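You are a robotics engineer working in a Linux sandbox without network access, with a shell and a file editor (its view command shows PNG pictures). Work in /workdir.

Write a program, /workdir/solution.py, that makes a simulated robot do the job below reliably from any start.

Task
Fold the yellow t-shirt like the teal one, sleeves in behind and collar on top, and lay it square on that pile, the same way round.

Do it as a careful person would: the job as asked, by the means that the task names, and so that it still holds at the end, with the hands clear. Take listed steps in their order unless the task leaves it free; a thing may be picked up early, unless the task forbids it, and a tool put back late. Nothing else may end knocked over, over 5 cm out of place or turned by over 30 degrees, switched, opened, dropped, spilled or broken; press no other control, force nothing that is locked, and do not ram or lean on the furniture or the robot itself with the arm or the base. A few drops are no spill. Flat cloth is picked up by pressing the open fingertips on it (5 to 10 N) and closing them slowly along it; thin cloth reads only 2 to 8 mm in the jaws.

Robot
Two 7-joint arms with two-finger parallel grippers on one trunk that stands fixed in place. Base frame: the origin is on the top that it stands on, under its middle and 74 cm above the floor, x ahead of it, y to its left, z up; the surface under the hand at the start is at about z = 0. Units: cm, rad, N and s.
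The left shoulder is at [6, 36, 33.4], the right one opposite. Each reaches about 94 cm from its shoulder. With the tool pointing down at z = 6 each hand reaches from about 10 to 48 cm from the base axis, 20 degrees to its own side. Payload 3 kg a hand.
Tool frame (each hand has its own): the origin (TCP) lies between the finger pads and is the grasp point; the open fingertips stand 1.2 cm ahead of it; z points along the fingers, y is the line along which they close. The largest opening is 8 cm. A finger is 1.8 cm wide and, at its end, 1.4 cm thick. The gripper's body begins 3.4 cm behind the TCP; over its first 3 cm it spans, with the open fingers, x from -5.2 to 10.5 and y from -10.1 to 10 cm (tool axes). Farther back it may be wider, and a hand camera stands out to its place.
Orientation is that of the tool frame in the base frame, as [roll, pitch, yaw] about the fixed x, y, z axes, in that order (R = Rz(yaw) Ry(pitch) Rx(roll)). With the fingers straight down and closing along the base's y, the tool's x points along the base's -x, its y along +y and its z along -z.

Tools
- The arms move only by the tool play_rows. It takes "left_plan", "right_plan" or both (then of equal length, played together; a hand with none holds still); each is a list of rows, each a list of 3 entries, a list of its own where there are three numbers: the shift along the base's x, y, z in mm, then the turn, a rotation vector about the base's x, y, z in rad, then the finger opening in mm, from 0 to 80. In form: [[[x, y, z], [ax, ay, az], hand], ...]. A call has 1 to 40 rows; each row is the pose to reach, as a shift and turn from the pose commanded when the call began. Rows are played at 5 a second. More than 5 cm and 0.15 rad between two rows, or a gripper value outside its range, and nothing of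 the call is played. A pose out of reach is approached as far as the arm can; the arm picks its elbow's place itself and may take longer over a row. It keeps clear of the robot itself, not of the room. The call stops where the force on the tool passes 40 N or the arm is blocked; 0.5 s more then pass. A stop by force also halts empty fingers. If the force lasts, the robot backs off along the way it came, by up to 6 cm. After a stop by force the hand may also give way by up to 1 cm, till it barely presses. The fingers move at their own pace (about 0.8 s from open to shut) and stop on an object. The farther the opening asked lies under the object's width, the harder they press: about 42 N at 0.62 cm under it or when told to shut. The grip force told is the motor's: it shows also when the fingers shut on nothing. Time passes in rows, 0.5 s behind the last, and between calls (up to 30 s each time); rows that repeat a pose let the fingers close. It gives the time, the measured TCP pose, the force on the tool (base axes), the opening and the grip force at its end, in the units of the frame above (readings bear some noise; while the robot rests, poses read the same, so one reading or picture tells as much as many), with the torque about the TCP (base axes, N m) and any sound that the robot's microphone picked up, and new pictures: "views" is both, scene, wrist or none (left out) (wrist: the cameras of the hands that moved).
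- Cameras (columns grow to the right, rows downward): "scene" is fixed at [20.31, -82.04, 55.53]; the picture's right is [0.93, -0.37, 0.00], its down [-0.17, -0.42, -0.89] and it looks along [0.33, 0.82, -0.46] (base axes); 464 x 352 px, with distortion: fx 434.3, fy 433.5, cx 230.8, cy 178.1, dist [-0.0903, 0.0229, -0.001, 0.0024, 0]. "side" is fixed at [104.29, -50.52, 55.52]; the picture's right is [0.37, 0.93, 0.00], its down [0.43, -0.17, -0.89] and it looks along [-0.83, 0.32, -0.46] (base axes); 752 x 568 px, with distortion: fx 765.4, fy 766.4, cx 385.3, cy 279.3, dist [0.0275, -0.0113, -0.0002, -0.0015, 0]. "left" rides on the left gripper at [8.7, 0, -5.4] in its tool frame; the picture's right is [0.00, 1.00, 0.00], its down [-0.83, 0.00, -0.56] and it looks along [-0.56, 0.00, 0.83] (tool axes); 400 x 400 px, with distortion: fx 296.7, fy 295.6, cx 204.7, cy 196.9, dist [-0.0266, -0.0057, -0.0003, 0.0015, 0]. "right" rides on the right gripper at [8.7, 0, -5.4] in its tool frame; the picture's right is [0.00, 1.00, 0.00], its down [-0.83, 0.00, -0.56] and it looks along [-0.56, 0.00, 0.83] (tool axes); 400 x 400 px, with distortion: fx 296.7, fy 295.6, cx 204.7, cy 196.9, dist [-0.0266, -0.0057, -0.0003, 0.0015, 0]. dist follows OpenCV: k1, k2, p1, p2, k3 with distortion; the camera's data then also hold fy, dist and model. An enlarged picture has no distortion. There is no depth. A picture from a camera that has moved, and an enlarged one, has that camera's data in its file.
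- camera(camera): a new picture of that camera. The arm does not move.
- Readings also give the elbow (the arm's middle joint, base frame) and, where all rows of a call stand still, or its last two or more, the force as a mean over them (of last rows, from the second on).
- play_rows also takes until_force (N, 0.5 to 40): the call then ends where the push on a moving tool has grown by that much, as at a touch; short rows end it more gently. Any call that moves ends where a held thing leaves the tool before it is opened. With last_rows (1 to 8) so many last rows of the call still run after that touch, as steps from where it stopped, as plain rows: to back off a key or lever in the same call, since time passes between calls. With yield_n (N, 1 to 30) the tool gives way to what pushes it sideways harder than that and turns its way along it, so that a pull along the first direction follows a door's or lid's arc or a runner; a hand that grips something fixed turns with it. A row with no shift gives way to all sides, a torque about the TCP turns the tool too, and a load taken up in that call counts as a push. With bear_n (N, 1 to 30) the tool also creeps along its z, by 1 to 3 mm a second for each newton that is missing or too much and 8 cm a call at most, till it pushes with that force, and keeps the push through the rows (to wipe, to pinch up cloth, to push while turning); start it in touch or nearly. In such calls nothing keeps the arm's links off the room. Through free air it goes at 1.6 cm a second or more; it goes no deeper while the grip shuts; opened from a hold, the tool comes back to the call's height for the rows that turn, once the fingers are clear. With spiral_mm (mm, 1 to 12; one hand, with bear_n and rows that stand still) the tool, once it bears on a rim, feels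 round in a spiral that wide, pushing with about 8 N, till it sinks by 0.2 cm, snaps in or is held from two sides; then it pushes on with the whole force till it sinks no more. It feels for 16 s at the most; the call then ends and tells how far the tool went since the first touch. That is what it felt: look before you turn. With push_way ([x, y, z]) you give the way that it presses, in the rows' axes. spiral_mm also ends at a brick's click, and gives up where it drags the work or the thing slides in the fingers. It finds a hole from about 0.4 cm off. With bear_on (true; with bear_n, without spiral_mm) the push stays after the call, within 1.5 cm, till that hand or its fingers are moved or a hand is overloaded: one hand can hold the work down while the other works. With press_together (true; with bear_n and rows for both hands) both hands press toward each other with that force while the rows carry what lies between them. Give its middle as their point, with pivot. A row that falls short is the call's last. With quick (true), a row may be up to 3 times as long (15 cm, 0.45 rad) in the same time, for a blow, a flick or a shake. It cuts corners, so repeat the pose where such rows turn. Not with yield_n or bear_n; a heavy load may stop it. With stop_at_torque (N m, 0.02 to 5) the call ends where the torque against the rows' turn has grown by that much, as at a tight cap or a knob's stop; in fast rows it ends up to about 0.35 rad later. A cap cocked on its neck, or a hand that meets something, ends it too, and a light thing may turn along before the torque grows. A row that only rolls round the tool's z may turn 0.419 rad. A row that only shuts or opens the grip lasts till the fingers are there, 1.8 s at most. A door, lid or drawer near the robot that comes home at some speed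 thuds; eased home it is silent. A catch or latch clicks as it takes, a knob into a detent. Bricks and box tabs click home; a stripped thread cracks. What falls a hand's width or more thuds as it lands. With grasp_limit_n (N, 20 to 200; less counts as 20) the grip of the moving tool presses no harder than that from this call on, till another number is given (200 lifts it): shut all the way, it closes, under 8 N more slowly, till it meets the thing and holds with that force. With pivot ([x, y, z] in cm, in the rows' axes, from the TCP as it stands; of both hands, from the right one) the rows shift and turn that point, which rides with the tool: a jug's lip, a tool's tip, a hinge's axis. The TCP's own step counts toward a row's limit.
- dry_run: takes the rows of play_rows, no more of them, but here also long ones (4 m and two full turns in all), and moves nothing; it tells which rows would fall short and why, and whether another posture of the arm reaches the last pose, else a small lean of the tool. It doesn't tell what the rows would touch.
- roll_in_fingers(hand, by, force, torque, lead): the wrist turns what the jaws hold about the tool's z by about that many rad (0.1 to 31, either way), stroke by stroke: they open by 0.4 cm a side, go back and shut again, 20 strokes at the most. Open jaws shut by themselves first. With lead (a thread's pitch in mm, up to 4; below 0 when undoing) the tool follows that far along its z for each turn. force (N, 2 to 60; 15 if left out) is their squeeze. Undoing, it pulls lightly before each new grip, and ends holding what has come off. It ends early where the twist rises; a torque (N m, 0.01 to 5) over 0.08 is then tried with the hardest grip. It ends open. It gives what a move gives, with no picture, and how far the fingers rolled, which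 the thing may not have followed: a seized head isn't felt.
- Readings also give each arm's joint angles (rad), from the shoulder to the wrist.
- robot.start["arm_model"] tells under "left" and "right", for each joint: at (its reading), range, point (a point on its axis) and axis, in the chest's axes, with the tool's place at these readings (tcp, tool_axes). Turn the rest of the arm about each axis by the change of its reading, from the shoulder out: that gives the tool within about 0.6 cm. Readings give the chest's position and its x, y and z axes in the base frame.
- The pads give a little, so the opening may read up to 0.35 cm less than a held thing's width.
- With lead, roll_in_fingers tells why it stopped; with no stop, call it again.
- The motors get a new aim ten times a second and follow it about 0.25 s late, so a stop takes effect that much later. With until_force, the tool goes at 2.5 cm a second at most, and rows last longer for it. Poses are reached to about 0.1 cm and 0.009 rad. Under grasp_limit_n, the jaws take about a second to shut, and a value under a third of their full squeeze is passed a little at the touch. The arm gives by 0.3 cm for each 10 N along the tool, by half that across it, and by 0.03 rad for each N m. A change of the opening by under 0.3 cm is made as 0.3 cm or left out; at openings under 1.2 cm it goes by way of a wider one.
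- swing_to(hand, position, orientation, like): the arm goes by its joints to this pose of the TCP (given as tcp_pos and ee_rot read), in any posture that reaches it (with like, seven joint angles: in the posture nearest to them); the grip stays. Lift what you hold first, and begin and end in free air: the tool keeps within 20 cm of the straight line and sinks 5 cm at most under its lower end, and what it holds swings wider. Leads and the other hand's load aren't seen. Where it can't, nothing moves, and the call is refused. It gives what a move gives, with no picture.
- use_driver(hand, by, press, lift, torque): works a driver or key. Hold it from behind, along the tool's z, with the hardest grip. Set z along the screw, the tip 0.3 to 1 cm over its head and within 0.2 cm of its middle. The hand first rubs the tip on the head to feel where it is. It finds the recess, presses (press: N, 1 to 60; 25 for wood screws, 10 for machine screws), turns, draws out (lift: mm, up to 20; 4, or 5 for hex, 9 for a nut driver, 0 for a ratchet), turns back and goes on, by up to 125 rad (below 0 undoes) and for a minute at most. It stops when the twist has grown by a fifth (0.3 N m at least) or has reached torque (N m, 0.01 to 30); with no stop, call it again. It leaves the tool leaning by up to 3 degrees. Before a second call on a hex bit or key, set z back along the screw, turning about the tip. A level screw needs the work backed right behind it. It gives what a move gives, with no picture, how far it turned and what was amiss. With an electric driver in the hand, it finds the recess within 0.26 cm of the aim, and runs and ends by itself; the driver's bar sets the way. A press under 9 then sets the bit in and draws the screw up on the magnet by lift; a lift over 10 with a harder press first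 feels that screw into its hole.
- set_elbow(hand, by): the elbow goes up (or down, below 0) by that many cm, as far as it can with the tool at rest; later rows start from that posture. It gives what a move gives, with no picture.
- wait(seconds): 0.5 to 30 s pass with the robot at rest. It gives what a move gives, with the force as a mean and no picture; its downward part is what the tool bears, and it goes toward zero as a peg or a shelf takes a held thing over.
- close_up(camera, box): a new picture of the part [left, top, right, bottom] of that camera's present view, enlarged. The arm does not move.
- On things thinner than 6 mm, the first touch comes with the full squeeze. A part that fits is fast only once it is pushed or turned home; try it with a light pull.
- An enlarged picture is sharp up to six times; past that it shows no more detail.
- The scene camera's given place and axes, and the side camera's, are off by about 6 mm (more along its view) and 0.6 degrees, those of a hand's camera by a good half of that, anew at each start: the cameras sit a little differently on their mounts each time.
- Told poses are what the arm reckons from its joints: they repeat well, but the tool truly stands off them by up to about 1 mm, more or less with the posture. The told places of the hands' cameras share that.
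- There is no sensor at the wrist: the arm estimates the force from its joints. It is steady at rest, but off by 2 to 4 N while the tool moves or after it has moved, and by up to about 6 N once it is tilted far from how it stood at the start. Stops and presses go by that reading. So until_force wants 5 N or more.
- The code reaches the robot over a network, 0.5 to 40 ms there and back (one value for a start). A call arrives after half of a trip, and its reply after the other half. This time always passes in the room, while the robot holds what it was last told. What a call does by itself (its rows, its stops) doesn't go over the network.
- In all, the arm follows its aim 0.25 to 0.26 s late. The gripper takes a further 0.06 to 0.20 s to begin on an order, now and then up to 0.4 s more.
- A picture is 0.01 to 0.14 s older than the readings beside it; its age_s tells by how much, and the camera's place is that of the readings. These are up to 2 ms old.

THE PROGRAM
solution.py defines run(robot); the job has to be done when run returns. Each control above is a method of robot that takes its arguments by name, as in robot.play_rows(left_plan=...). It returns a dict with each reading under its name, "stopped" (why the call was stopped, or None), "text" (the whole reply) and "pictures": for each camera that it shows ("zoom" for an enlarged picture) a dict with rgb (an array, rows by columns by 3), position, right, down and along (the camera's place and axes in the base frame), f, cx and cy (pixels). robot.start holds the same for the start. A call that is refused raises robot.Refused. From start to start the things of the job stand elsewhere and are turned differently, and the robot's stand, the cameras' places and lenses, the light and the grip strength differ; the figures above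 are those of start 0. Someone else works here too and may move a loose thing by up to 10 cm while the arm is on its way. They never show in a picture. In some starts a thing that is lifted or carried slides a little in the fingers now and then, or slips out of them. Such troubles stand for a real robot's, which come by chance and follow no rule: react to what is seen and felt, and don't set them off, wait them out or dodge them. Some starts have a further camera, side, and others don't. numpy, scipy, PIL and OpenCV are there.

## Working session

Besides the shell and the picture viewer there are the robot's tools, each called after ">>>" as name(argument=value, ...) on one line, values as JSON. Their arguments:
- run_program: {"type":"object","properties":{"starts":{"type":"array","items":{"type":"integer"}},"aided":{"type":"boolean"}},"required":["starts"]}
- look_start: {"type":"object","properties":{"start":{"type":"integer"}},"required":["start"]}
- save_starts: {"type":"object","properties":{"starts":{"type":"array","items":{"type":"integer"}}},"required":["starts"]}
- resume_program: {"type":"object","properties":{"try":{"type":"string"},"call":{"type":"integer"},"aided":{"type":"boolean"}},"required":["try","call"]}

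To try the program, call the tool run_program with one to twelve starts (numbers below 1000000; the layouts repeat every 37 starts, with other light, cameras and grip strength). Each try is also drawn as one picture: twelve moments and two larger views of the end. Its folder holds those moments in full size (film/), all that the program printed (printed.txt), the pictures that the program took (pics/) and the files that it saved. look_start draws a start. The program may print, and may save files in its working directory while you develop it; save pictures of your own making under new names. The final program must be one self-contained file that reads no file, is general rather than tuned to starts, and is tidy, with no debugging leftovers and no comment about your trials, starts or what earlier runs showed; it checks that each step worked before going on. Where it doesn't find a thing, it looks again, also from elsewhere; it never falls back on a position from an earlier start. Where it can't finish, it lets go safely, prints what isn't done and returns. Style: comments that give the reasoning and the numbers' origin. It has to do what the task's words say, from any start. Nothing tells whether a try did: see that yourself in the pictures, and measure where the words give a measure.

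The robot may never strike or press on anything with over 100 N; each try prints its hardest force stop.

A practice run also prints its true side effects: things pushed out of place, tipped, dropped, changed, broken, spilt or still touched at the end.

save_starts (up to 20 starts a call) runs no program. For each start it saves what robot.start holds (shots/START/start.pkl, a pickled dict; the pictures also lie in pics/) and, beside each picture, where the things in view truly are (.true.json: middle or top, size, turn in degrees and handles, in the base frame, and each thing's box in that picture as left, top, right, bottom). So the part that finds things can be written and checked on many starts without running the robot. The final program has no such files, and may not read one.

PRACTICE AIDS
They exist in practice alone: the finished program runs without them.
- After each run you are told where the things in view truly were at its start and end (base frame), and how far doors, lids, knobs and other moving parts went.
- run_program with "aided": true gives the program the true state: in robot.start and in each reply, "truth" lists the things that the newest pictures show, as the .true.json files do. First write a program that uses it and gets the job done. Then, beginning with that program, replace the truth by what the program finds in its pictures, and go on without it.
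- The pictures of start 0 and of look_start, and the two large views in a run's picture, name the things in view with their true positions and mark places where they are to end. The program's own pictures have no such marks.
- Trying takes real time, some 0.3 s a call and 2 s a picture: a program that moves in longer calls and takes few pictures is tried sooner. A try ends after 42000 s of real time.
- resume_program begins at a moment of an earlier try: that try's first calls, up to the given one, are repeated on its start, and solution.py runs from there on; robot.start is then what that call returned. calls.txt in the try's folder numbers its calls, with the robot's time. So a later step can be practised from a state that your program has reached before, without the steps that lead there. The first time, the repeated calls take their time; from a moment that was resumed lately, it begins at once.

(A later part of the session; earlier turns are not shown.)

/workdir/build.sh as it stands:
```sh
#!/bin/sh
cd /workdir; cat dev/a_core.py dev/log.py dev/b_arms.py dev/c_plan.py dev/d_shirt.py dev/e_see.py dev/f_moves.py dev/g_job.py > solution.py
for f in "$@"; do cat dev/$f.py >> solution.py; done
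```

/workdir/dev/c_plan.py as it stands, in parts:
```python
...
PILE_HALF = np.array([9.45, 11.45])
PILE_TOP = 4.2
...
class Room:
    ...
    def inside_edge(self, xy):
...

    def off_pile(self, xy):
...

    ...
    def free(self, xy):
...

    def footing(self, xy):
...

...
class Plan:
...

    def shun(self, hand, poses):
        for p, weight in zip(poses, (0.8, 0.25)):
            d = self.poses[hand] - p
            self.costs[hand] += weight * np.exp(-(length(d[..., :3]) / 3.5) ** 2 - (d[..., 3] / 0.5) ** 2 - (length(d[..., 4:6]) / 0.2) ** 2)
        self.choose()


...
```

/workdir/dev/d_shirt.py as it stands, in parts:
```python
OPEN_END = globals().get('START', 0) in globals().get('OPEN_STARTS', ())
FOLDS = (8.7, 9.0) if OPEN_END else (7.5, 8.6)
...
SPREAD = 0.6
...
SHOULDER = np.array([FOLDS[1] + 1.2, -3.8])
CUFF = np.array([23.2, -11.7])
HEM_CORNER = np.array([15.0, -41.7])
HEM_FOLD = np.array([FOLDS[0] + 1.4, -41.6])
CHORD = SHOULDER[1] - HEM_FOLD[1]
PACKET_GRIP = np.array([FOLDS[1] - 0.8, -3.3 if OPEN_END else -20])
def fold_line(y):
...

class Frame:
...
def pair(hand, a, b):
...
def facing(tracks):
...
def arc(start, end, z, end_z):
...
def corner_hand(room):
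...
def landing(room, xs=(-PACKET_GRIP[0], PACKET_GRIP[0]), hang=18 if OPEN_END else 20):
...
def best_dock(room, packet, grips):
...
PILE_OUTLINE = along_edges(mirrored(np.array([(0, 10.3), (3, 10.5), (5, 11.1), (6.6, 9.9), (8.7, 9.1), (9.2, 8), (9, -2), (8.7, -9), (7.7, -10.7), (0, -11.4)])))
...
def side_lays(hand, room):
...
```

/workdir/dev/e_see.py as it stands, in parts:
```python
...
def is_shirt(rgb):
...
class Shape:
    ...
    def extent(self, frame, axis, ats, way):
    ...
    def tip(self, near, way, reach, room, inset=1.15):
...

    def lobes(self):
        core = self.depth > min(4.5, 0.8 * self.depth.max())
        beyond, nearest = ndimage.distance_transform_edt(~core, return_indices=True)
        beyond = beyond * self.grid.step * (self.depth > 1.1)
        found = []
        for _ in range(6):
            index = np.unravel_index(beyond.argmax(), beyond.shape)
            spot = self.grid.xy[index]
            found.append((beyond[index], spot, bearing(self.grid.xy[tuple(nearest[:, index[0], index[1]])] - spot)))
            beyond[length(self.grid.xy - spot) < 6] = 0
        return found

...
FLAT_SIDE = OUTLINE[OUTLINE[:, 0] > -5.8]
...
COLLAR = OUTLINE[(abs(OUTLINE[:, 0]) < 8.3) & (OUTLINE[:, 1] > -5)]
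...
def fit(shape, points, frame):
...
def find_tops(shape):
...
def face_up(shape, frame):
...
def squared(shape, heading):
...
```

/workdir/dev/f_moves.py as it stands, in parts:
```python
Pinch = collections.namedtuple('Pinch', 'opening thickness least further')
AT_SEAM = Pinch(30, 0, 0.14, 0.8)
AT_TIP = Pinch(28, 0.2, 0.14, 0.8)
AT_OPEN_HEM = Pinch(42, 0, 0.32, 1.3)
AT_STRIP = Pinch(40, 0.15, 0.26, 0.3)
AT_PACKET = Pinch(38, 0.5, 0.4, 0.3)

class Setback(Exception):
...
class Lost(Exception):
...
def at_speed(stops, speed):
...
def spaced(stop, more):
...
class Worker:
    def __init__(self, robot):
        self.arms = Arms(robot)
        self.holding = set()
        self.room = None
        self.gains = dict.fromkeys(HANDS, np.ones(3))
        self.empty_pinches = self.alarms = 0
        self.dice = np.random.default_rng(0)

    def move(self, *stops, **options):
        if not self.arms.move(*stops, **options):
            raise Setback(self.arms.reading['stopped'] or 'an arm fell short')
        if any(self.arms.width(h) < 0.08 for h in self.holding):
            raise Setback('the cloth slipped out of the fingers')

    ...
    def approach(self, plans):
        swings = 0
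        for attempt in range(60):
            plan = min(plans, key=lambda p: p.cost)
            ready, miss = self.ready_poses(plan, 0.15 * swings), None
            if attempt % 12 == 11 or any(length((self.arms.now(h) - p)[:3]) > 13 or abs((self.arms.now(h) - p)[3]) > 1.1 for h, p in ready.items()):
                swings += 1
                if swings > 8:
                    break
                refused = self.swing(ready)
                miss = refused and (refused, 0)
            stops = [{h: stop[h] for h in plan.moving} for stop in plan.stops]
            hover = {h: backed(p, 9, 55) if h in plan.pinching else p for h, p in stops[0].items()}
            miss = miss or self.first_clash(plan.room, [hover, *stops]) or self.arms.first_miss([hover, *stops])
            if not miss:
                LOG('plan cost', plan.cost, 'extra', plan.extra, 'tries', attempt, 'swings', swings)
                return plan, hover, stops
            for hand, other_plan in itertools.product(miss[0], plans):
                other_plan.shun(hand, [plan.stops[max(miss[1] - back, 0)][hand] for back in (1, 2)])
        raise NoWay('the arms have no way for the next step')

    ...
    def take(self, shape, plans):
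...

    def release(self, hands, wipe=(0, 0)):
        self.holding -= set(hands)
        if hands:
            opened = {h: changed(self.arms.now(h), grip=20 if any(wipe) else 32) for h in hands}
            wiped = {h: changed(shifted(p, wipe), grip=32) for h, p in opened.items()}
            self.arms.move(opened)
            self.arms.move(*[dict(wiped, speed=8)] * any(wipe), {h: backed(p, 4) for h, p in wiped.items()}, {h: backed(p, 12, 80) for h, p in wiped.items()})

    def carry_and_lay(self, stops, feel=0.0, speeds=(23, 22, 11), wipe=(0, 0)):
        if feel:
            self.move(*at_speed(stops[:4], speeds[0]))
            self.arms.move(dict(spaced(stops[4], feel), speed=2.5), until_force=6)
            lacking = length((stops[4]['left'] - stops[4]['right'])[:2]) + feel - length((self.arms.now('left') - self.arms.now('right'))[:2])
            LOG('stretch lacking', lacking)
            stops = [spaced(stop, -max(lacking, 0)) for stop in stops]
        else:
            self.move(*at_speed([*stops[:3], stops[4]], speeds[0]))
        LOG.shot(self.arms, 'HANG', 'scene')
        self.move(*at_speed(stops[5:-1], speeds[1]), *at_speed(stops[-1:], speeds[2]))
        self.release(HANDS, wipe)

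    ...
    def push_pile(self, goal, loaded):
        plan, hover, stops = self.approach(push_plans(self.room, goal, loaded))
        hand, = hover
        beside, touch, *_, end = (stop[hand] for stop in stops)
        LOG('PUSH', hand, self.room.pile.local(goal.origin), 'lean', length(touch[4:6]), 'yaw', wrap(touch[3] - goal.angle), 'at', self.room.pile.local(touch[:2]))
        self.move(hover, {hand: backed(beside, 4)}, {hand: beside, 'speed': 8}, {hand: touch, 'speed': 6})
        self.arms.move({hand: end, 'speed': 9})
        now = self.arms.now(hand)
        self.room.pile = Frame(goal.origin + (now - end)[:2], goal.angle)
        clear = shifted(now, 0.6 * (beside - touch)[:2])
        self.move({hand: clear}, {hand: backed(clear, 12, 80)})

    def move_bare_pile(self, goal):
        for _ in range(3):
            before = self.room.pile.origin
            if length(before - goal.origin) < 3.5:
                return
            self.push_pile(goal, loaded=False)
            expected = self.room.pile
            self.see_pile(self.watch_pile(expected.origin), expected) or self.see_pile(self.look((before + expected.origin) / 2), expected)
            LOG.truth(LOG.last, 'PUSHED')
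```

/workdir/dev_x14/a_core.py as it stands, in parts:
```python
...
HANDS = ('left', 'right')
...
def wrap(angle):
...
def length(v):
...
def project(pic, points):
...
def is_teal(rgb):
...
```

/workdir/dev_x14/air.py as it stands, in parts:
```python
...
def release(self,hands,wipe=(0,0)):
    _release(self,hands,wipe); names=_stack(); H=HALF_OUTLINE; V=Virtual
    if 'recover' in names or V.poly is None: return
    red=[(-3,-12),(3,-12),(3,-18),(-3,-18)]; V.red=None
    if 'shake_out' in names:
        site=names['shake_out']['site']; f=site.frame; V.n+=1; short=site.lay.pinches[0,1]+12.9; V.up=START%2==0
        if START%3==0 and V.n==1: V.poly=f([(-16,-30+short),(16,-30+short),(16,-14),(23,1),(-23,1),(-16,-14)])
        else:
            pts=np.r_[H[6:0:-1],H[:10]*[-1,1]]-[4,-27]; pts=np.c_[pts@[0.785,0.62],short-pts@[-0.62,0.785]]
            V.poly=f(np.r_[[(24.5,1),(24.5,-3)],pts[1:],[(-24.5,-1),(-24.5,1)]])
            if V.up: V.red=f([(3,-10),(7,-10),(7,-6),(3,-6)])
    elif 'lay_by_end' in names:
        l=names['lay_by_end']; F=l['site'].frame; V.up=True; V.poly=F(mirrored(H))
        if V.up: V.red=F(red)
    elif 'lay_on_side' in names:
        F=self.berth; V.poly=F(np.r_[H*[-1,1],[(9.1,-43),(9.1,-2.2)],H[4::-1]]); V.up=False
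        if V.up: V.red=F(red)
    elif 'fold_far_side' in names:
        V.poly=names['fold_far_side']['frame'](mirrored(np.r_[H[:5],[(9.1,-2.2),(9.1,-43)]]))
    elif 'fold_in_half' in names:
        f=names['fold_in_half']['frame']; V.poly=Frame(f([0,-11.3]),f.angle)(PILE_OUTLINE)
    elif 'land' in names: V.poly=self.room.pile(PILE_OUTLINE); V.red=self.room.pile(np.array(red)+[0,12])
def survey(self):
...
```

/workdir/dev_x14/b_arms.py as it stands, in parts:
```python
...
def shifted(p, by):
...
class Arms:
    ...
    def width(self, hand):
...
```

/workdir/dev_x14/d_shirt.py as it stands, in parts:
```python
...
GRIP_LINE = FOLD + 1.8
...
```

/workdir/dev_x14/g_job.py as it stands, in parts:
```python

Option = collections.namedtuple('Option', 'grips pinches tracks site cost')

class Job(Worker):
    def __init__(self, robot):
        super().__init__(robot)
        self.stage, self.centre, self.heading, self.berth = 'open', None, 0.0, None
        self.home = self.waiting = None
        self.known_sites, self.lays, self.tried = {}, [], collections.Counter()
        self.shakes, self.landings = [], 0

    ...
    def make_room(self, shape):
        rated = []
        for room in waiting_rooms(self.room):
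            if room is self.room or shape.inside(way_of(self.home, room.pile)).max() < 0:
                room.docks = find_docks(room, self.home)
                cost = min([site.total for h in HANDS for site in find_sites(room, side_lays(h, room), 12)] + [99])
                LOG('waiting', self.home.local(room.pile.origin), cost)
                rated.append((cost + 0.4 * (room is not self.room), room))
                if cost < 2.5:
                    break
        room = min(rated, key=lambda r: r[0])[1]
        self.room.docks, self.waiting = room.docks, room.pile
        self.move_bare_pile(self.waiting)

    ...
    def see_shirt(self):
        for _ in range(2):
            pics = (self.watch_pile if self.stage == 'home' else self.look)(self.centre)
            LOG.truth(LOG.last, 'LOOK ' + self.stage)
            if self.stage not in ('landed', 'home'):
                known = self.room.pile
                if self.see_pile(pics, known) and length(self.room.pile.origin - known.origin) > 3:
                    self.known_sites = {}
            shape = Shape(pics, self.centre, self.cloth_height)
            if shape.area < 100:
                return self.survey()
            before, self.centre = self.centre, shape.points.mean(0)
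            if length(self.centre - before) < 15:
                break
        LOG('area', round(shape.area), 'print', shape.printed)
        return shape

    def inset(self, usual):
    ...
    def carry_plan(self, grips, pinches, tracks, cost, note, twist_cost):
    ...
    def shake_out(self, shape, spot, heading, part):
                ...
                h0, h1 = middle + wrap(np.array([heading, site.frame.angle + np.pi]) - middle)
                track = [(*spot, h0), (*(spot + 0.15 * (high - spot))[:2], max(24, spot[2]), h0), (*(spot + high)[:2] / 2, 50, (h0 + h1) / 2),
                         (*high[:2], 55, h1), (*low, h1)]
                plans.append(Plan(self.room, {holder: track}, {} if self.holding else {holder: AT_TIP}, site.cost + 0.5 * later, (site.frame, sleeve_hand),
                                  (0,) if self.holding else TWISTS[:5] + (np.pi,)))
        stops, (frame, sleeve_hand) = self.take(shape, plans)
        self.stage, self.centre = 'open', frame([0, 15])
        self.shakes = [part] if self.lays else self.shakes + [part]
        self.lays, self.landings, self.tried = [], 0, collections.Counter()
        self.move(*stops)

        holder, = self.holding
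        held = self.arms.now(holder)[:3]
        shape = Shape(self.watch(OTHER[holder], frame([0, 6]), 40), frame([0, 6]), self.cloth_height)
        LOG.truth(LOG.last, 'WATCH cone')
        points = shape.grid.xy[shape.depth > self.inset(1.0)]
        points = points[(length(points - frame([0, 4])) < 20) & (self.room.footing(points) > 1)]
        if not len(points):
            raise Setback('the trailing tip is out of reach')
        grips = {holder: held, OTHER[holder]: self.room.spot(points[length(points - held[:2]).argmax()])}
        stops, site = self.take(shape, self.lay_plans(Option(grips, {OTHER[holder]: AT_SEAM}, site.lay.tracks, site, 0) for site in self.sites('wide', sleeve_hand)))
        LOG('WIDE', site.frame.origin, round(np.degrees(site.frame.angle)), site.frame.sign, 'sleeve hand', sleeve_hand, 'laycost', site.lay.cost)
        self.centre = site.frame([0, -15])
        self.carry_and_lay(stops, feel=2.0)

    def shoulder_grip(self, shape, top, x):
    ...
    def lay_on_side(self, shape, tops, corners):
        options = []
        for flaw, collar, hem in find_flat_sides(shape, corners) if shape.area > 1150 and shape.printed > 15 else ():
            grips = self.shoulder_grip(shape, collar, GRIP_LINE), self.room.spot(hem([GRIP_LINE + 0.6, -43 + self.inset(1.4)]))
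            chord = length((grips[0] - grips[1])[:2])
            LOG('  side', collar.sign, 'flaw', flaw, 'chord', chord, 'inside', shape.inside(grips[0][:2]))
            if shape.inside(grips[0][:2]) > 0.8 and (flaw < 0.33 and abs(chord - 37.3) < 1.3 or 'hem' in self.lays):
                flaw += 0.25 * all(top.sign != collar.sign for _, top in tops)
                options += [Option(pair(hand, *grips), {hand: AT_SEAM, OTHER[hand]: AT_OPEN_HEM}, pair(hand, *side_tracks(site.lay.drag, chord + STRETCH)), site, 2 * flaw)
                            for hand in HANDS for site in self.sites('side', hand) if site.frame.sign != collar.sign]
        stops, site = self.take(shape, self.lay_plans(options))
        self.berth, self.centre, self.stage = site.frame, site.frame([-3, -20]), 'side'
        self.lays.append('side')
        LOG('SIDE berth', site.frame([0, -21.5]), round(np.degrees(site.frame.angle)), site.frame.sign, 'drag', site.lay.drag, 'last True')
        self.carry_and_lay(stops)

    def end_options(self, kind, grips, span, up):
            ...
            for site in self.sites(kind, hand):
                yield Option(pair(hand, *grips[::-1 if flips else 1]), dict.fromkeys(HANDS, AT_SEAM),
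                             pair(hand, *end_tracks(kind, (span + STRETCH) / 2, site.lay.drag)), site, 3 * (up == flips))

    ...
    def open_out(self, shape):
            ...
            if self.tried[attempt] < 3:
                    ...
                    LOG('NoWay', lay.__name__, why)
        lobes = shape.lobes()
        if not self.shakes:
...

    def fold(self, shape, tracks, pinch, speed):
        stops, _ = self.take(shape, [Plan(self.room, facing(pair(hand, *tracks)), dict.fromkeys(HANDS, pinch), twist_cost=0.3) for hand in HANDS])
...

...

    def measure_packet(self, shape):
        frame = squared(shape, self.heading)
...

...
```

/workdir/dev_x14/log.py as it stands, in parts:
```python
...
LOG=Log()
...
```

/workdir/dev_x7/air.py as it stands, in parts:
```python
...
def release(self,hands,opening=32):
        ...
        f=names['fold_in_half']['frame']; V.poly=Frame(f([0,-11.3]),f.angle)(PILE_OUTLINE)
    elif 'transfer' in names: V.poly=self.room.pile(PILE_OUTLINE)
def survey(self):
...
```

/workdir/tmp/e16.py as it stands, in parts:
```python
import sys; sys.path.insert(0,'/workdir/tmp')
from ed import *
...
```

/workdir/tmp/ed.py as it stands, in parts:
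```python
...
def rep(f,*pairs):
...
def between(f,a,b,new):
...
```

```bash
cd /workdir && cat > tmp/e17.py <<'EOF'
import sys; sys.path.insert(0,'/workdir/tmp')
from ed import *
rep('c_plan',"""    def shun(self, hand, poses):
        for p, weight in zip(poses, (0.8, 0.25)):
""","""    def shun(self, hand, poses, weights):
        for p, weight in zip(poses, weights):
""")
rep('e_see',"def lobes(self):","def lobes(self, room):","(self.depth > 1.1)\n","(self.depth > 1.1) * (room.footing(self.grid.xy) > 1.3)\n")
rep('f_moves',
"AT_OPEN_HEM =","AT_CORNER = Pinch(30, 0, 0.22, 0.6)\nAT_OPEN_HEM =",
"AT_PACKET = Pinch(38, 0.5, 0.4, 0.3)","AT_PACKET = Pinch(50, 0.5, 0.55, 0.2) if OPEN_END else Pinch(38, 0.5, 0.4, 0.3)",
"""        self.room = None
""","""        self.room = self.plan = None
        self.failed_plans = []
""",
"""            raise Setback(self.arms.reading['stopped'] or 'an arm fell short')
        if any(""","""            self.failed_plans += [self.plan] if self.plan and 'left the' not in str(self.arms.reading['stopped']) else []
            raise Setback(self.arms.reading['stopped'] or 'an arm fell short')
        self.check_hold()

    def check_hold(self):
        if any(""",
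"""        swings = 0
        for attempt in range(60):
            plan = min(plans, key=lambda p: p.cost)
""","""        for failed, plan, hand in itertools.product(self.failed_plans[-3:], plans, HANDS):
            plan.shun(hand, [stop[hand] for stop in failed.stops], itertools.repeat(0.3))
        swings = 0
        for attempt in range(60):
            plan = self.plan = min(plans, key=lambda p: p.cost)
""",
"for back in (1, 2)])","for back in (1, 2)], (0.8, 0.25))",
"""    def release(self,""","""    def lifted(self):
        return {h: shifted(self.arms.now(h), (0, 0, 1.2)) for h in self.holding}

    def release(self,""",
"""            self.move(*at_speed(stops[:4], speeds[0]))
            self.arms.move(dict(spaced(stops[4], feel), speed=2.5), until_force=6)
""","""            self.move(self.lifted(), *at_speed(stops[:4], speeds[0]))
            self.arms.move(dict(spaced(stops[4], feel), speed=2.5), until_force=6)
            self.check_hold()
""",
"self.move(*at_speed([*stops[:3], stops[4]], speeds[0]))","self.move(self.lifted(), *at_speed([*stops[:3], stops[4]], speeds[0]))",
"""        hand, = hover
""","""        (hand,), goal = hover, plan.note
""",
"""        for _ in range(3):
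            before = self.room.pile.origin""","""        for _ in range(4):
            before = self.room.pile.origin""",
)
rep('g_job',
"self.home = self.waiting = None","self.home = self.waiting = self.seat = None",
"""                if cost < 2.5:
""","""                if cost < 3.5:
""",
"side_lays(h, room), 12)]","side_lays(h, room), 25)]",
"(self.watch_pile if self.stage == 'home' else self.look)","(self.watch_pile if self.stage in ('landed', 'home') else self.look)",
"""        self.lays, self.landings, self.tried = [], 0, collections.Counter()
        self.move(*stops)
""","""        self.lays, self.tried = [], collections.Counter()
        self.move(self.lifted(), *stops)
""",
"""        if not len(points):
            raise Setback""","""        if not len(points):
            self.put_down()
            raise Setback""",
"self.shoulder_grip(shape, collar, GRIP_LINE), self.room.spot(hem([GRIP_LINE + 0.6,","self.shoulder_grip(shape, collar, SHOULDER[0]), self.room.spot(hem([HEM_FOLD[0],",
"abs(chord - 37.3)","abs(chord - CHORD)",
"dict.fromkeys(HANDS, AT_SEAM),\n","dict.fromkeys(HANDS, AT_CORNER if kind == 'hem' else AT_SEAM),\n",
"shape.lobes()","shape.lobes(self.room)")
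between('g_job',"    def fold(self","    def measure_packet","""    def fold(self, shape, tracks, pinch, stage, wipe=(0, 0)):
        stops, _ = self.take(shape, [Plan(self.room, facing(pair(hand, *tracks)), dict.fromkeys(HANDS, pinch), twist_cost=0.3) for hand in HANDS])
        self.stage = stage
        self.move(self.lifted(), *at_speed(stops, 15))
        self.release(HANDS, wipe)

    def fold_far_side(self, shape):
        far = [top for flaw, top in find_tops(shape) if top.sign != self.berth.sign and flaw < 0.45]
        if not far or face_up(shape, far[0]):
            return False
        flaw, frame = fit(shape, FLAT_SIDE, far[0])
        ys = np.arange(-39, -5, 3)
        near = -shape.extent(frame, 0, ys, -1) - fold_line(ys)
        bottom = shape.extent(frame, 1, np.arange(-5, 14, 3), -1) + 43.3
        side = shape.extent(frame, 0, ys[:7], 1) - 16.5
        cuff = shape.tip(far[0](CUFF), frame.axes[0] + 0.25 * frame.axes[1], 3.5, self.room, self.inset(0.9))
        hem = shape.tip(frame(HEM_CORNER), frame.axes[0] - frame.axes[1], 6, self.room, self.inset(1.0))
        worst = abs(np.r_[near, bottom, side]).max()
        LOG('half-laid flaw', flaw, 'worst', worst, 'near', near.round(1), 'bottom', bottom.round(1), 'far', side.round(1))
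        if cuff is None or hem is None or worst > 2.0:
            return False
        tracks = []
        for spot, excess, line, end_z in ((cuff, near[-4:].mean(), FOLDS[1], 3.5), (hem, near[:4].mean(), FOLDS[0], 3.0)):
            (x, y), z = frame.local(spot), self.room.spot(spot)[2]
            tracks.append(frame(arc((x, y), (2 * (line + 0.5 - 0.5 * excess) - x - 0.5 * (z - 1.5), y), z, end_z)))
        self.centre, self.heading = frame([0, -21]), frame.angle
        self.fold(shape, tracks, AT_SEAM, 'strip')
        return True

    def fold_in_half(self, shape):
        frame = squared(shape, self.heading)
        frame = Frame(frame([0, shape.extent(frame, 1, [0], 1)[0] + 1.3]), frame.angle)
        flaw, collar = fit(shape, COLLAR, frame)
        ys = np.arange(-40, -5, 3)
        edges = np.array([way * shape.extent(frame, 0, ys, way) for way in (1, -1)])
        bottom = shape.extent(frame, 1, (1, -1) * (edges[:, 0] - 1.8), -1)
        LOG('strip collar', flaw, frame.local(collar.origin), wrap(collar.angle - frame.angle), 'edges', edges.round(1), 'bottom', bottom)
        if flaw > 0.4 or abs(frame.local(collar.origin)[0]) > 2 or abs(edges - fold_line(ys)).max() > 2.5 or abs(bottom + 43).max() > 4:
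            return False
        tracks = []
        for way, edge, y in zip((1, -1), edges[:, 0], bottom + self.inset(1.1)):
            track = arc((way * (edge - self.inset(0.8)), y), (way * (edges[:, 0].mean() - 0.8), -50.3 - y), 1.5, 4.2)
            tracks.append(frame(track + np.outer([0, 1, 1, 1, 0.6], [way * SPREAD, 0, 0])))
        self.centre = frame([0, -11])
        self.fold(shape, tracks, AT_STRIP, 'packet', 3.5 * frame.axes[1])
        return True

""")
between('g_job',"    def measure_packet",None,"""    def packet_grips(self, shape, frame, size):
        if OPEN_END:
            ys = shape.extent(frame, 1, [PACKET_GRIP[0], -PACKET_GRIP[0]], 1) - self.inset(1.6)
            ys = np.full(2, ys.mean())
        else:
            ys = np.full(2, shape.extent(frame, 1, [-6, 6], -1).mean() + self.inset(1.3))
        xs = np.array([shape.extent(frame, 0, [y - np.sign(y)], way)[0] - way * self.inset(1.0) for way, y in zip((1, -1), ys)])
        grips = pair(corner_hand(self.room), *(self.room.spot(frame(grip)) for grip in zip(xs, ys)))
        return grips, -xs - np.sign(xs) * SPREAD / 2, size[1] / 2 + abs(ys[0])

    def transfer(self, shape):
        frame, size = measure_packet(shape, self.heading)
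        if abs(size - [2 * FOLDS[1], 21]).max() > 3.5 or shape.printed > 1.5 or self.room.off_pile(frame.origin) < 5:
            return False
        grips, xs, hang = self.packet_grips(shape, frame, size)
        dock = best_dock(self.room, shape.outline, grips)[1]
        if not self.tried['docking'] and length(self.room.pile.origin - dock.origin) > 3.5:
            self.tried['docking'] += 1
            self.move_bare_pile(dock)
            return True
        stops, _ = self.take(shape, [self.carry_plan(grips, dict.fromkeys(HANDS, AT_PACKET), landing(self.room, xs, hang), 0, None, 0.5)])
        LOG('TRANSFER open end', OPEN_END)
        self.stage, self.centre = 'landed', self.room.pile.origin
        self.landings += 1
        self.carry_and_lay(stops, speeds=(17, 14, 10), wipe=3 * OPEN_END * self.room.pile.axes[1])
        return True

    def check_landing(self, shape):
        pile = self.room.pile
        if untidiness(shape, pile) > min(0.8 + 0.1 * self.landings, 1) + 0.6 * self.late() or not face_up(shape, Frame(pile([0, PILE_HALF[1]]), pile.angle)):
            return False
        packet = measure_packet(shape, pile.angle)[0]
        self.stage, self.seat = 'home', Frame(packet.local(pile.origin), pile.angle - packet.angle)
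        return self.bring_home(shape)

    def bring_home(self, shape):
        packet = measure_packet(shape, self.room.pile.angle)[0]
        self.room.pile = Frame(packet(self.seat.origin), packet.angle + self.seat.angle)
        LOG('HOME', self.home.local(self.room.pile.origin), np.degrees(wrap(self.room.pile.angle - self.home.angle)), untidiness(shape, self.room.pile))
        if length(self.room.pile.origin - self.home.origin) < 2.5:
            self.stage = 'done'
        else:
            self.push_pile(self.home, loaded=True)
            self.centre = self.room.pile.origin
        return True

    def late(self):
        return self.arms.reading['time_s'] > LAST_FRESH_START

    def put_down(self):
        for hand in list(self.holding):
            now = self.arms.now(hand)
            self.arms.move({hand: np.r_[self.centre, PILE_TOP + 4, now[3:]]})
        self.release(list(self.holding))

    def recover(self):
        self.holding = {h for h in self.holding if self.arms.width(h) > 0.08}
        aloft = [h for h in self.holding if self.arms.now(h)[2] > 16 or self.room.inside_edge(self.arms.now(h)[:2]) < 0]
        keeper = max(aloft, key=lambda h: self.room.free(self.arms.now(h)[:2]), default=None)
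        self.release([h for h in HANDS if h != keeper and (self.arms.grip[h] < 50 or self.arms.now(h)[2] < 12)])
        if keeper and not self.late() and not self.tried['held']:
            self.tried['held'] += 1
            now = self.arms.now(keeper)
            self.shake_out(None, now[:3], now[3], 'held')
        self.put_down()

    def step(self, shape):
        steps = dict(side=[self.fold_far_side], strip=[self.fold_in_half, self.fold_far_side], packet=[self.transfer, self.fold_in_half],
                     landed=[self.check_landing, self.transfer], home=[self.bring_home], open=[])
        self.tried[self.stage, len(self.lays)] += 1
        if self.tried[self.stage, len(self.lays)] < 7 and any(step(shape) for step in steps[self.stage]):
            return
        if self.stage == 'home':
            raise Lost('the pile could not be pushed back to its place')
        if self.late() and (self.stage != 'open' or not self.lays):
            raise Lost('the shirt is not folded neatly on the pile, and there is no time to begin again')
        self.stage = 'open'
        if length(self.room.pile.origin - self.waiting.origin) > 9 and self.tried['clearing'] < 2:
            self.tried['clearing'] += 1
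            return self.push_pile(self.waiting, loaded=True)
        self.open_out(shape)

    def work(self):
        shape = self.survey()
        while self.stage != 'done':
            if self.arms.reading['time_s'] > LAST_FRESH_START + 300:
                raise Lost('time ran out before the shirt lay folded on the pile')
            try:
                if shape is None:
                    self.recover()
                elif not self.room.docks:
                    self.make_room(shape)
                    if self.waiting is self.home:
                        continue
                else:
                    self.step(shape)
                shape = self.stage == 'done' or self.see_shirt()
            except Setback as why:
                LOG('SETBACK', why)
                shape = None

    def give_up(self):
        self.recover() if self.room else None
        for _ in range(3):
            if self.room and length(self.room.pile.origin - self.home.origin) > 3:
                try:
                    self.push_pile(self.home, loaded=True)
                except Setback:
                    self.recover()

    def run(self):
        try:
            self.work()
            LOG('END done')
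        except Lost as why:
            print('Not done:', why)
            LOG('END lost', why)
            self.tried['held'] += 1
            self.give_up()
""")
rep('g_job',"self.lays, self.tried = [], collections.Counter()","self.lays, self.tried = [], collections.Counter(held=part == 'held')",
"Option = collections","LAST_FRESH_START = 900\nOption = collections")
open('/workdir/dev/e_see.py','a').write('''

def measure_packet(shape, heading):
    frame = squared(shape, heading)
    local = frame.local(shape.outline)
    size = np.ptp(local, axis=0)
    frame = Frame(frame([0, local[:, 1].min() + size[1] / 2]), frame.angle)
    LOG('packet size', size, 'sides', *(shape.extent(frame, 0, np.linspace(-8, 7, 6), way).round(1) for way in (1, -1)), 'ends', *(shape.extent(frame, 1, np.arange(-7.5, 8, 2.5), way).round(1) for way in (1, -1)))
    return frame, size


def untidiness(shape, pile):
    both = Shape(shape.pics, pile.origin, PILE_TOP + 0.5, lambda rgb: is_teal(rgb) | is_shirt(rgb))
    own, whole = (np.percentile(pile.local(s.outline), (2, 98), axis=0) for s in (shape, both))
    off = max(abs(own - [-PILE_HALF, PILE_HALF]).max(), abs(whole - own).max())
    size = abs(own[1] - own[0] - 2 * PILE_HALF).max()
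    sides = np.array([way * shape.extent(pile, 0, np.linspace(own[0, 1] + 1, own[1, 1] - 1, 30), way) for way in (1, -1)])
    jut = (sides.max(1) - np.median(sides, 1)).max()
    LOG('LANDED own', own, 'whole', whole, 'off', off, 'size', own[1] - own[0], 'jut', jut)
    return max(off / 2.5, size / 2.5, jut / 1.5)
''')
EOF
python tmp/e17.py; grep -h -o "stopped[^;]*;[^.]*" runs/02[47]_start*/log.txt | sed -E 's/[0-9.]+/N/g' | sort | uniq -c | sort -rn | head -12; grep -h SETBACK runs/02[47]_start*/log.txt | sed -E 's/[0-9.]+/N/g' | cut -c1-150| sort | uniq -c | sort -rn | head -20
```

```text
     16 stopped in row N (left hand): the arm was blocked (arm near the other arm); the commanded pose is now the measured one
     11 stopped in row N (right hand): the force on the tool passed its limit at N N (the readings are from after the stop); the commanded pose is now the measured one
      7 stopped in row N (left hand): the force on the tool passed its limit at N N (the readings are from after the stop); the commanded pose is now the measured one
      3 stopped in row N (right hand): the force on the tool changed by as much as was asked; the commanded pose now lies on the row's line, as far along as the tool got
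      3 stopped in row N (left hand): the force on the tool changed by as much as was asked; the commanded pose now lies on the row's line, as far along as the tool got
      2 stopped in row N (left hand): the arm was blocked (arm near the robot's body); the commanded pose is now the measured one
      1 stopped in row N (left hand): the held thing left the tool; the commanded pose is now the measured one
     52 SETBACK the arms have no way for the next step
     11 SETBACK the trailing tip is out of reach
      8 SETBACK no part of the shirt is in reach
      8 SETBACK a pinch caught nothing
      7 SETBACK stopped in row N (left hand): the arm was blocked (arm near the other arm); the commanded pose is now the measured one
      6 SETBACK experiment done
      2 SETBACK stopped in row N (right hand): the force on the tool passed its limit at N N (the readings are from after the stop); the commanded pose is now
      2 SETBACK an arm fell short
      1 SETBACK the cloth slipped out of the fingers
      1 SETBACK stopped in row N (left hand): the force on the tool passed its limit at N N (the readings are from after the stop); the commanded pose is now 
      1 SETBACK stopped in row N (left hand): the arm was blocked (arm near the robot's body); the commanded pose is now the measured one
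```

```bash
cd /workdir && cat > tmp/e18.py <<'EOF'
import sys; sys.path.insert(0,'/workdir/tmp')
from ed import *
rep('g_job'," + 0.6 * self.late() or"," or")
rep('air',"[(9.1,-43),(9.1,-2.2)],H[4::-1]","[(FOLDS[0],-43),(FOLDS[1],-2)],H[4::-1]","[(9.1,-2.2),(9.1,-43)]","[(FOLDS[1],-2),(FOLDS[0],-43)]",
"Frame(f([0,-11.3]),f.angle)(PILE_OUTLINE)","Frame(f([0,-10.6]),f.angle)(PILE_OUTLINE*0.93)","elif 'land' in names","elif 'transfer' in names",
"if 'recover' in names or","if 'recover' in names or 'put_down' in names or")
open('/workdir/dev/log.py','a').write("OPEN_STARTS=()\n")
EOF
python tmp/e18.py
cat > dev/x16.py <<'EOF'


class Done(Exception):
    pass


class Test(Job):
    def see_shirt(self):
        shape = Job.see_shirt(self)
        if time.time() - LOG.t0 > CAP - dict(open=1500, side=900, strip=600, packet=300).get(self.stage, -600):
            raise Done
        return shape

    def close_ups(self):
        for camera in ('scene', 'side'):
            try:
                pic = self.arms.robot.camera(camera=camera)['pictures'][camera]
                u, v = project(pic, np.append(self.room.pile.origin, 4.0))
                r = pic['f'] * 19 / length(np.append(self.room.pile.origin, 4.0) - pic['position'])
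                rows, cols = pic['rgb'].shape[:2]
                self.arms.robot.close_up(camera=camera, box=[int(max(u - r, 0)), int(max(v - 0.75 * r, 0)), int(min(u + r, cols)), int(min(v + 0.75 * r, rows))])
            except Exception as e:
                LOG('no', camera, str(e)[:50])

    def check_landing(self, shape):
        self.close_ups()
        return Job.check_landing(self, shape)


def run(robot):
    global CAP
    CAP = 125 * 60
    try:
        Test(robot).run()
    except Done:
        LOG('END capped')
    except Exception:
        import traceback
        LOG('FAILED', traceback.format_exc()[-900:])
EOF
sed -i 's/^OPEN_STARTS=()/OPEN_STARTS=range(37,74)/' dev/log.py
./build.sh x16 air; export OMP_NUM_THREADS=1; (timeout 550 python tmp/mock.py 0 4 17 30 21 1 2 5 6 > tmp/o1.txt 2>&1 & timeout 550 python tmp/mock.py 37 41 45 47 50 53 60 71 > tmp/o2.txt 2>&1; wait); cat tmp/o1.txt tmp/o2.txt; for n in 0 4 17 30 21 1 2 5 6 37 41 45 47 50 53 60 71; do python tmp/seq.py tmp/mock/x_start$n; grep -A12 -E 'FAILED|END lost' tmp/mock/x_start$n/log.txt | tail -8; done
```

```text
0 sim 194 cpu 43.5
4 sim 198 cpu 35.7
17 sim 193 cpu 33.6
30 sim 192 cpu 33.6
21 sim 160 cpu 40.4
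1 sim 207 cpu 59.3
Not done: the shirt is not folded neatly on the pile, and there is no time to begin again
2 sim 919 cpu 84.3
5 sim 184 cpu 48.3
6 sim 157 cpu 44.7
37 sim 213 cpu 40.3
41 sim 216 cpu 33.8
45 sim 214 cpu 51.3
47 sim 201 cpu 55.3
50 sim 217 cpu 63.0
53 sim 217 cpu 50.5
60 sim 214 cpu 47.5
71 sim 217 cpu 45.1
0 4:cone wide 55:hem 79:side 114:STRIP 135:PACKET 139:PUSH 146:PUSHED 148:PUSH 155:PUSHED 159:PACKET 183:LANDED 185:PUSH end 193
4 4:cone wide 59:shoulders 82:side 118:STRIP 139:PACKET 143:PUSH 150:PUSHED 152:PUSH 159:PUSHED 163:PACKET 187:LANDED 189:PUSH end 197
17 4:cone wide 58:shoulders 82:side 114:STRIP 134:PACKET 138:PUSH 146:PUSHED 148:PUSH 155:PUSHED 159:PACKET 183:LANDED 185:PUSH end 193
30 4:cone wide 55:hem 79:side 112:STRIP 132:PACKET 136:PUSH 144:PUSHED 146:PUSH 153:PUSHED 157:PACKET 181:LANDED 183:PUSH end 192
21 4:cone wide 57:hem 82:side 115:STRIP 136:PACKET 159:LANDED end 159
1 8:PUSH 20:PUSHED 24:cone wide 75:shoulders 100:side 135:STRIP 156:PACKET 160:PUSH 168:PUSHED 172:PACKET 196:LANDED 198:PUSH end 206
2 8:PUSH 15:PUSHED 19:cone wide 71:shoulders 89:cone wide 141:shoulders 159:cone wide 212:shoulders 230:cone wide 283:shoulders 301:cone wide 353:shoulders 371:cone wide 424:shoulders 442:cone wide 495:shoulders 513:cone wide 566:shoulders 583:cone wide 636:shoulders 654:cone wide 707:shoulders 725:cone wide 778:shoulders 796:cone wide 848:shoulders 866:cone wide 913:PUSH end 918
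END lost the shirt is not folded neatly on the pile, and there is no time to begin again
m389 t=911.1 real=84 rows=swing l:[63.3, 26.0, 17.1, 0.8, -0.3, -0.3] F[0, 0, 0] w8.0 e73 q[0]  
m390 t=913.1 real=84 rows=swing r:[36.6, -45.5, 42.0, 0.5, 0.0, -0.0] F[0, 0, 0] w8.0 e70 q[0]  
plan cost 0.53 extra 0.22 tries 0 swings 1
PUSH left [-12.03, -0.07] lean 0.45 yaw -1.57 at [10.69, -0.0]
m391 t=915.4 real=84 rows=9 l:[60.2, 26.4, 1.8, 0.8, -0.3, -0.3] F[0, 0, 0] w8.0 e71 q[0]  
m392 t=917.3 real=84 rows=7 l:[51.5, 18.0, 1.8, 0.8, -0.3, -0.3] F[0, 0, 0] w8.0 e70 q[0]  
m393 t=918.6 real=84 rows=4 l:[56.3, 22.6, 12.6, 0.8, -0.3, -0.3] F[0, 0, 0] w8.0 e73 q[0]  
5 8:PUSH 15:PUSHED 19:cone wide 71:shoulders 94:side 129:STRIP 150:PACKET 174:LANDED 176:PUSH end 184
6 4:cone wide 55:hem 80:side 112:STRIP 132:PACKET 156:LANDED end 156
37 4:cone wide 55:shoulders 78:side 110:STRIP 131:PACKET 135:PUSH 142:PUSHED 144:PUSH 152:PUSHED 154:PUSH 161:PUSHED 165:PACKET 201:LANDED 203:PUSH end 212
41 4:cone wide 59:shoulders 82:side 114:STRIP 135:PACKET 139:PUSH 146:PUSHED 148:PUSH 155:PUSHED 157:PUSH 165:PUSHED 169:PACKET 205:LANDED 207:PUSH end 216
45 8:PUSH 19:PUSHED 23:cone wide 75:hem 100:side 132:STRIP 153:PACKET 157:PUSH 165:PUSHED 169:PACKET 204:LANDED 206:PUSH end 214
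47 8:PUSH 16:PUSHED 20:cone wide 72:shoulders 95:side 127:STRIP 148:PACKET 152:PUSH 160:PUSHED 164:PACKET 200:LANDED end 200
50 8:PUSH 19:PUSHED 23:cone wide 75:shoulders 98:side 131:STRIP 152:PACKET 156:PUSH 166:PUSHED 170:PACKET 204:LANDED 208:PUSH end 216
53 8:PUSH 20:PUSHED 24:cone wide 75:shoulders 99:side 134:STRIP 155:PACKET 159:PUSH 167:PUSHED 171:PACKET 206:LANDED 208:PUSH end 216
60 8:PUSH 20:PUSHED 24:cone wide 75:hem 100:side 132:STRIP 153:PACKET 157:PUSH 165:PUSHED 169:PACKET 203:LANDED 205:PUSH end 214
71 8:PUSH 19:PUSHED 23:cone wide 75:shoulders 100:side 135:STRIP 156:PACKET 160:PUSH 168:PUSHED 172:PACKET 207:LANDED 209:PUSH end 217
```

```bash
cd /workdir && grep -v -E '^m[0-9]|^     \||TEAL|PICS|TRUTH|still' tmp/mock/x_start2/log.txt | head -42 | cut -c1-200; echo; grep -v -E '^m[0-9]|^     \||TEAL|PICS|TRUTH|still' tmp/mock/x_start37/log.txt | tail -32 | cut -c1-220; grep -A14 'TRANSFER' tmp/mock/x_start37/log.txt | sed -E 's/ e[0-9]+ q\[[^]]*\]//g; s/real=[0-9]+ //' | cut -c1-200
```

```text
gains [1.0, 0.96, 0.95] [1.0, 0.96, 0.95]
room 0.08 [58.0, 29.0, 47.0, 39.0] [43.66, 10.75] 133
docks [(0.2, [0.0, 0.0]), (0.8, [-3.0, 0.0]), (0.8, [3.0, -0.0]), (0.9, [6.0, -0.0])]
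waiting [0.0, 0.0] 11.58
docks [(0.9, [0.0, 0.0]), (1.4, [-3.0, 0.0]), (1.4, [-6.0, 0.0]), (1.4, [-9.0, -0.0])]
waiting [-30.0, 0.0] 6.87
docks [(0.3, [0.0, 0.0]), (0.9, [3.0, -0.0]), (0.9, [6.0, -0.0]), (0.9, [9.0, 0.0])]
waiting [12.0, 0.0] 6.44
plan cost 0.0 extra 0.0 tries 0 swings 1
PUSH left [12.0, 0.0] lean 0.0 yaw 1.57 at [-10.15, 0.0]
   pile 0.08 ([0.0, 0.0], np.float64(0.0))
   pile 0.25 ([0.0, 0.1], np.float64(0.2))
area 231 print 0.0
tops [] corners [(0.26, [34.7, 36.4]), (0.48, [21.9, 42.8]), (0.6, [24.7, 18.7]), (0.82, [17.3, 24.7])]
NoWay lay_on_side no place to take the cloth to
NoWay lay_by_hem no place to take the cloth to
NoWay lay_by_shoulders no place to take the cloth to
CONE [18.58, 25.27] lobe 0 False
sites wide left [1.3, 1.5, 1.5]
sites cone left [0.1, 0.1, 0.1]
sites wide right [0.9, 1.0, 1.0]
sites cone right [0.2, 0.2, 0.3]
plan cost 0.97 extra 0.46 tries 0 swings 1
plan cost 1.17 extra 0.85 tries 0 swings 1
WIDE [19.62, 10.16] 160 -1 sleeve hand right laycost 0.0
stretch lacking 0.0
   pile 0.45 ([0.1, 0.0], np.float64(0.5))
area 1082 print 19.06
tops [(0.08, -1), (0.35, 1)] corners [(0.48, [10.2, -13.3]), (0.8, [53.0, 12.1]), (1.41, [27.3, 34.6])]
NoWay lay_on_side no place to take the cloth to
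NoWay lay_by_hem no place to take the cloth to
  shoulders [array([11.]), array([-11.])] up True
sites side left [6.4, 6.6, 6.7]
sites side right [7.6, 7.9, 8.9]
sites shoulders left [4.1, 4.2, 4.2]
sites shoulders right [5.5, 5.7, 5.8]
plan cost 4.33 extra 3.8 tries 0 swings 1
END LAY shoulders [27.32, 5.88] 110 drag 11
   pile 0.54 ([0.1, -0.1], np.float64(-0.6))
area 1497 print 40.94
tops [(0.07, -1), (0.15, 1)] corners [(0.23, [19.6, -20.4]), (0.25, [50.2, -9.2]), (0.7, [-0.0, 6.5]), (0.94, [48.0, 23.6])]
   flat? [19.57, -20.39] 0.06 -0.03 0.36 -0.0

packet size [16.68, 20.08] sides [7.8, 8.1, 8.0, 8.1, 8.4, 8.3] [-7.8, -8.1, -8.1, -8.2, -8.3, -8.4] ends [8.8, 10.1, 9.9, 9.8, 9.9, 9.9, 8.8] [-9.1, -9.7, -9.9, -10.1, -10.0, -9.7, -9.2]
plan cost 1.64 extra 0.82 tries 0 swings 1
PUSH right [0.04, 10.0] lean 0.53 yaw -3.14 at [-0.67, -12.69]
   pile 0.07 ([-0.0, 0.0], np.float64(0.1))
plan cost 2.9 extra 0.82 tries 0 swings 1
PUSH right [0.04, 10.0] lean 0.53 yaw -3.14 at [-0.66, -12.69]
   pile 0.07 ([-0.0, 0.0], np.float64(0.3))
plan cost 12.6 extra 0.82 tries 0 swings 1
PUSH right [0.07, 9.93] lean 0.53 yaw -3.14 at [-0.67, -12.69]
   pile 0.07 ([-0.0, 0.0], np.float64(0.2))
   pile 0.08 ([0.0, 0.0], np.float64(0.0))
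area 317 print 0.0
packet size [16.77, 20.24] sides [7.8, 8.1, 8.0, 8.1, 8.4, 8.5] [-7.8, -8.1, -8.0, -8.2, -8.3, -8.2] ends [8.7, 10.0, 9.8, 9.6, 9.7, 10.0, 8.9] [-8.9, -9.7, -9.9, -10.2, -10.0, -9.7, -9.0]
plan cost 0.32 extra 0.13 tries 0 swings 1
REPINCH ['left', 'right'] [0.4, 0.4]
REPINCH ['left', 'right'] [0.4, 0.4]
TRANSFER open end True
area 368 print 35.25
no scene 'scene'
no side 'side'
LANDED own [[-8.98, -11.39], [8.92, 10.63]] whole [[-9.15, -11.34], [9.14, 10.84]] off 0.82 size [17.9, 22.01] jut 0.31
packet size [18.04, 22.29] sides [8.6, 8.7, 8.8, 8.8, 9.0, 8.9] [-8.4, -8.7, -8.8, -8.8, -8.9, -9.0] ends [9.8, 11.1, 10.6, 10.5, 10.6, 11.2, 9.8] [-10.0, -10.1, -10.6, -11.2, -10.5, -10.2, -10.0]
packet size [18.04, 22.29] sides [8.6, 8.7, 8.8, 8.8, 9.0, 8.9] [-8.4, -8.7, -8.8, -8.8, -8.9, -9.0] ends [9.8, 11.1, 10.6, 10.5, 10.6, 11.2, 9.8] [-10.0, -10.1, -10.6, -11.2, -10.5, -10.2, -10.0]
LANDED own [[-8.98, -11.39], [8.92, 10.63]] whole [[-9.15, -11.34], [9.14, 10.84]] off 0.82 size [17.9, 22.01] jut 0.31
HOME [0.01, 30.06] 0.23 0.4
plan cost 0.53 extra 0.22 tries 0 swings 1
PUSH right [-0.13, -30.06] lean 0.45 yaw 0.0 at [0.0, 12.69]
area 369 print 0.0
packet size [18.24, 22.25] sides [8.6, 8.7, 8.7, 8.8, 8.9, 9.1] [-8.4, -8.7, -8.8, -8.7, -9.0, -9.1] ends [9.6, 11.2, 10.5, 10.6, 10.7, 11.1, 9.6] [-10.2, -10.4, -10.5, -11.1, -10.5, -10.3, -10.0]
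LANDED own [[-9.08, -11.38], [8.99, 10.6]] whole [[-9.24, -11.42], [9.14, 10.9]] off 0.85 size [18.08, 21.98] jut 0.41
HOME [0.05, 0.1] -0.33 0.37
END done
TRANSFER open end True
m92 t=191.8 rows=20 l:[31.9, -32.7, 26.0, -0.8, 0.2, -0.5] F[0, 0, 0] w0.4 r:[42.1, -43.9, 26.0, 2.3, -0.0, 0.0] F[0, 0, 0] w0.4  
m93 t=194.9 rows=13 l:[47.8, -18.2, 6.9, -0.8, 0.2, -0.2] F[0, 0, 0] w0.4 r:[58.2, -29.2, 6.9, 2.3, -0.2, 0.2] F[0, 0, 0] w0.4  
m94 t=195.6 rows=1 l:[47.8, -18.2, 6.9, -0.8, 0.2, -0.2] F[0, 0, 0] w2.0 r:[58.2, -29.2, 6.9, 2.3, -0.2, 0.2] F[0, 0, 0] w2.0  
m95 t=197.1 rows=5 l:[47.9, -14.0, 18.5, -0.8, 0.2, -0.2] F[0, 0, 0] w8.0 r:[62.4, -29.3, 18.5, 2.3, -0.2, 0.2] F[0, 0, 0] w8.0  
m96 t=199.1 rows=swing l:[36.6, 45.5, 42.0, -0.5, 0.0, 0.0] F[0, 0, 0] w8.0  
m97 t=201.1 rows=swing r:[48.0, -23.2, 36.7, 1.9, 0.2, -0.6] F[0, 0, 0] w8.0  
LOOK landed PICS 
area 368 print 35.25
no scene 'scene'
no side 'side'
LANDED own [[-8.98, -11.39], [8.92, 10.63]] whole [[-9.15, -11.34], [9.14, 10.84]] off 0.82 size [17.9, 22.01] jut 0.31
packet size [18.04, 22.29] sides [8.6, 8.7, 8.8, 8.8, 9.0, 8.9] [-8.4, -8.7, -8.8, -8.8, -8.9, -9.0] ends [9.8, 11.1, 10.6, 10.5, 10.6, 11.2, 9.8] [-10.0, -10.1, -10.6, -11.2, -10.5, -10.2, -10.0]
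packet size [18.04, 22.29] sides [8.6, 8.7, 8.8, 8.8, 9.0, 8.9] [-8.4, -8.7, -8.8, -8.8, -8.9, -9.0] ends [9.8, 11.1, 10.6, 10.5, 10.6, 11.2, 9.8] [-10.0, -10.1, -10.6, -11.2, -10.5, -10.2, -10.0]
LANDED own [[-8.98, -11.39], [8.92, 10.63]] whole [[-9.15, -11.34], [9.14, 10.84]] off 0.82 size [17.9, 22.01] jut 0.31
```

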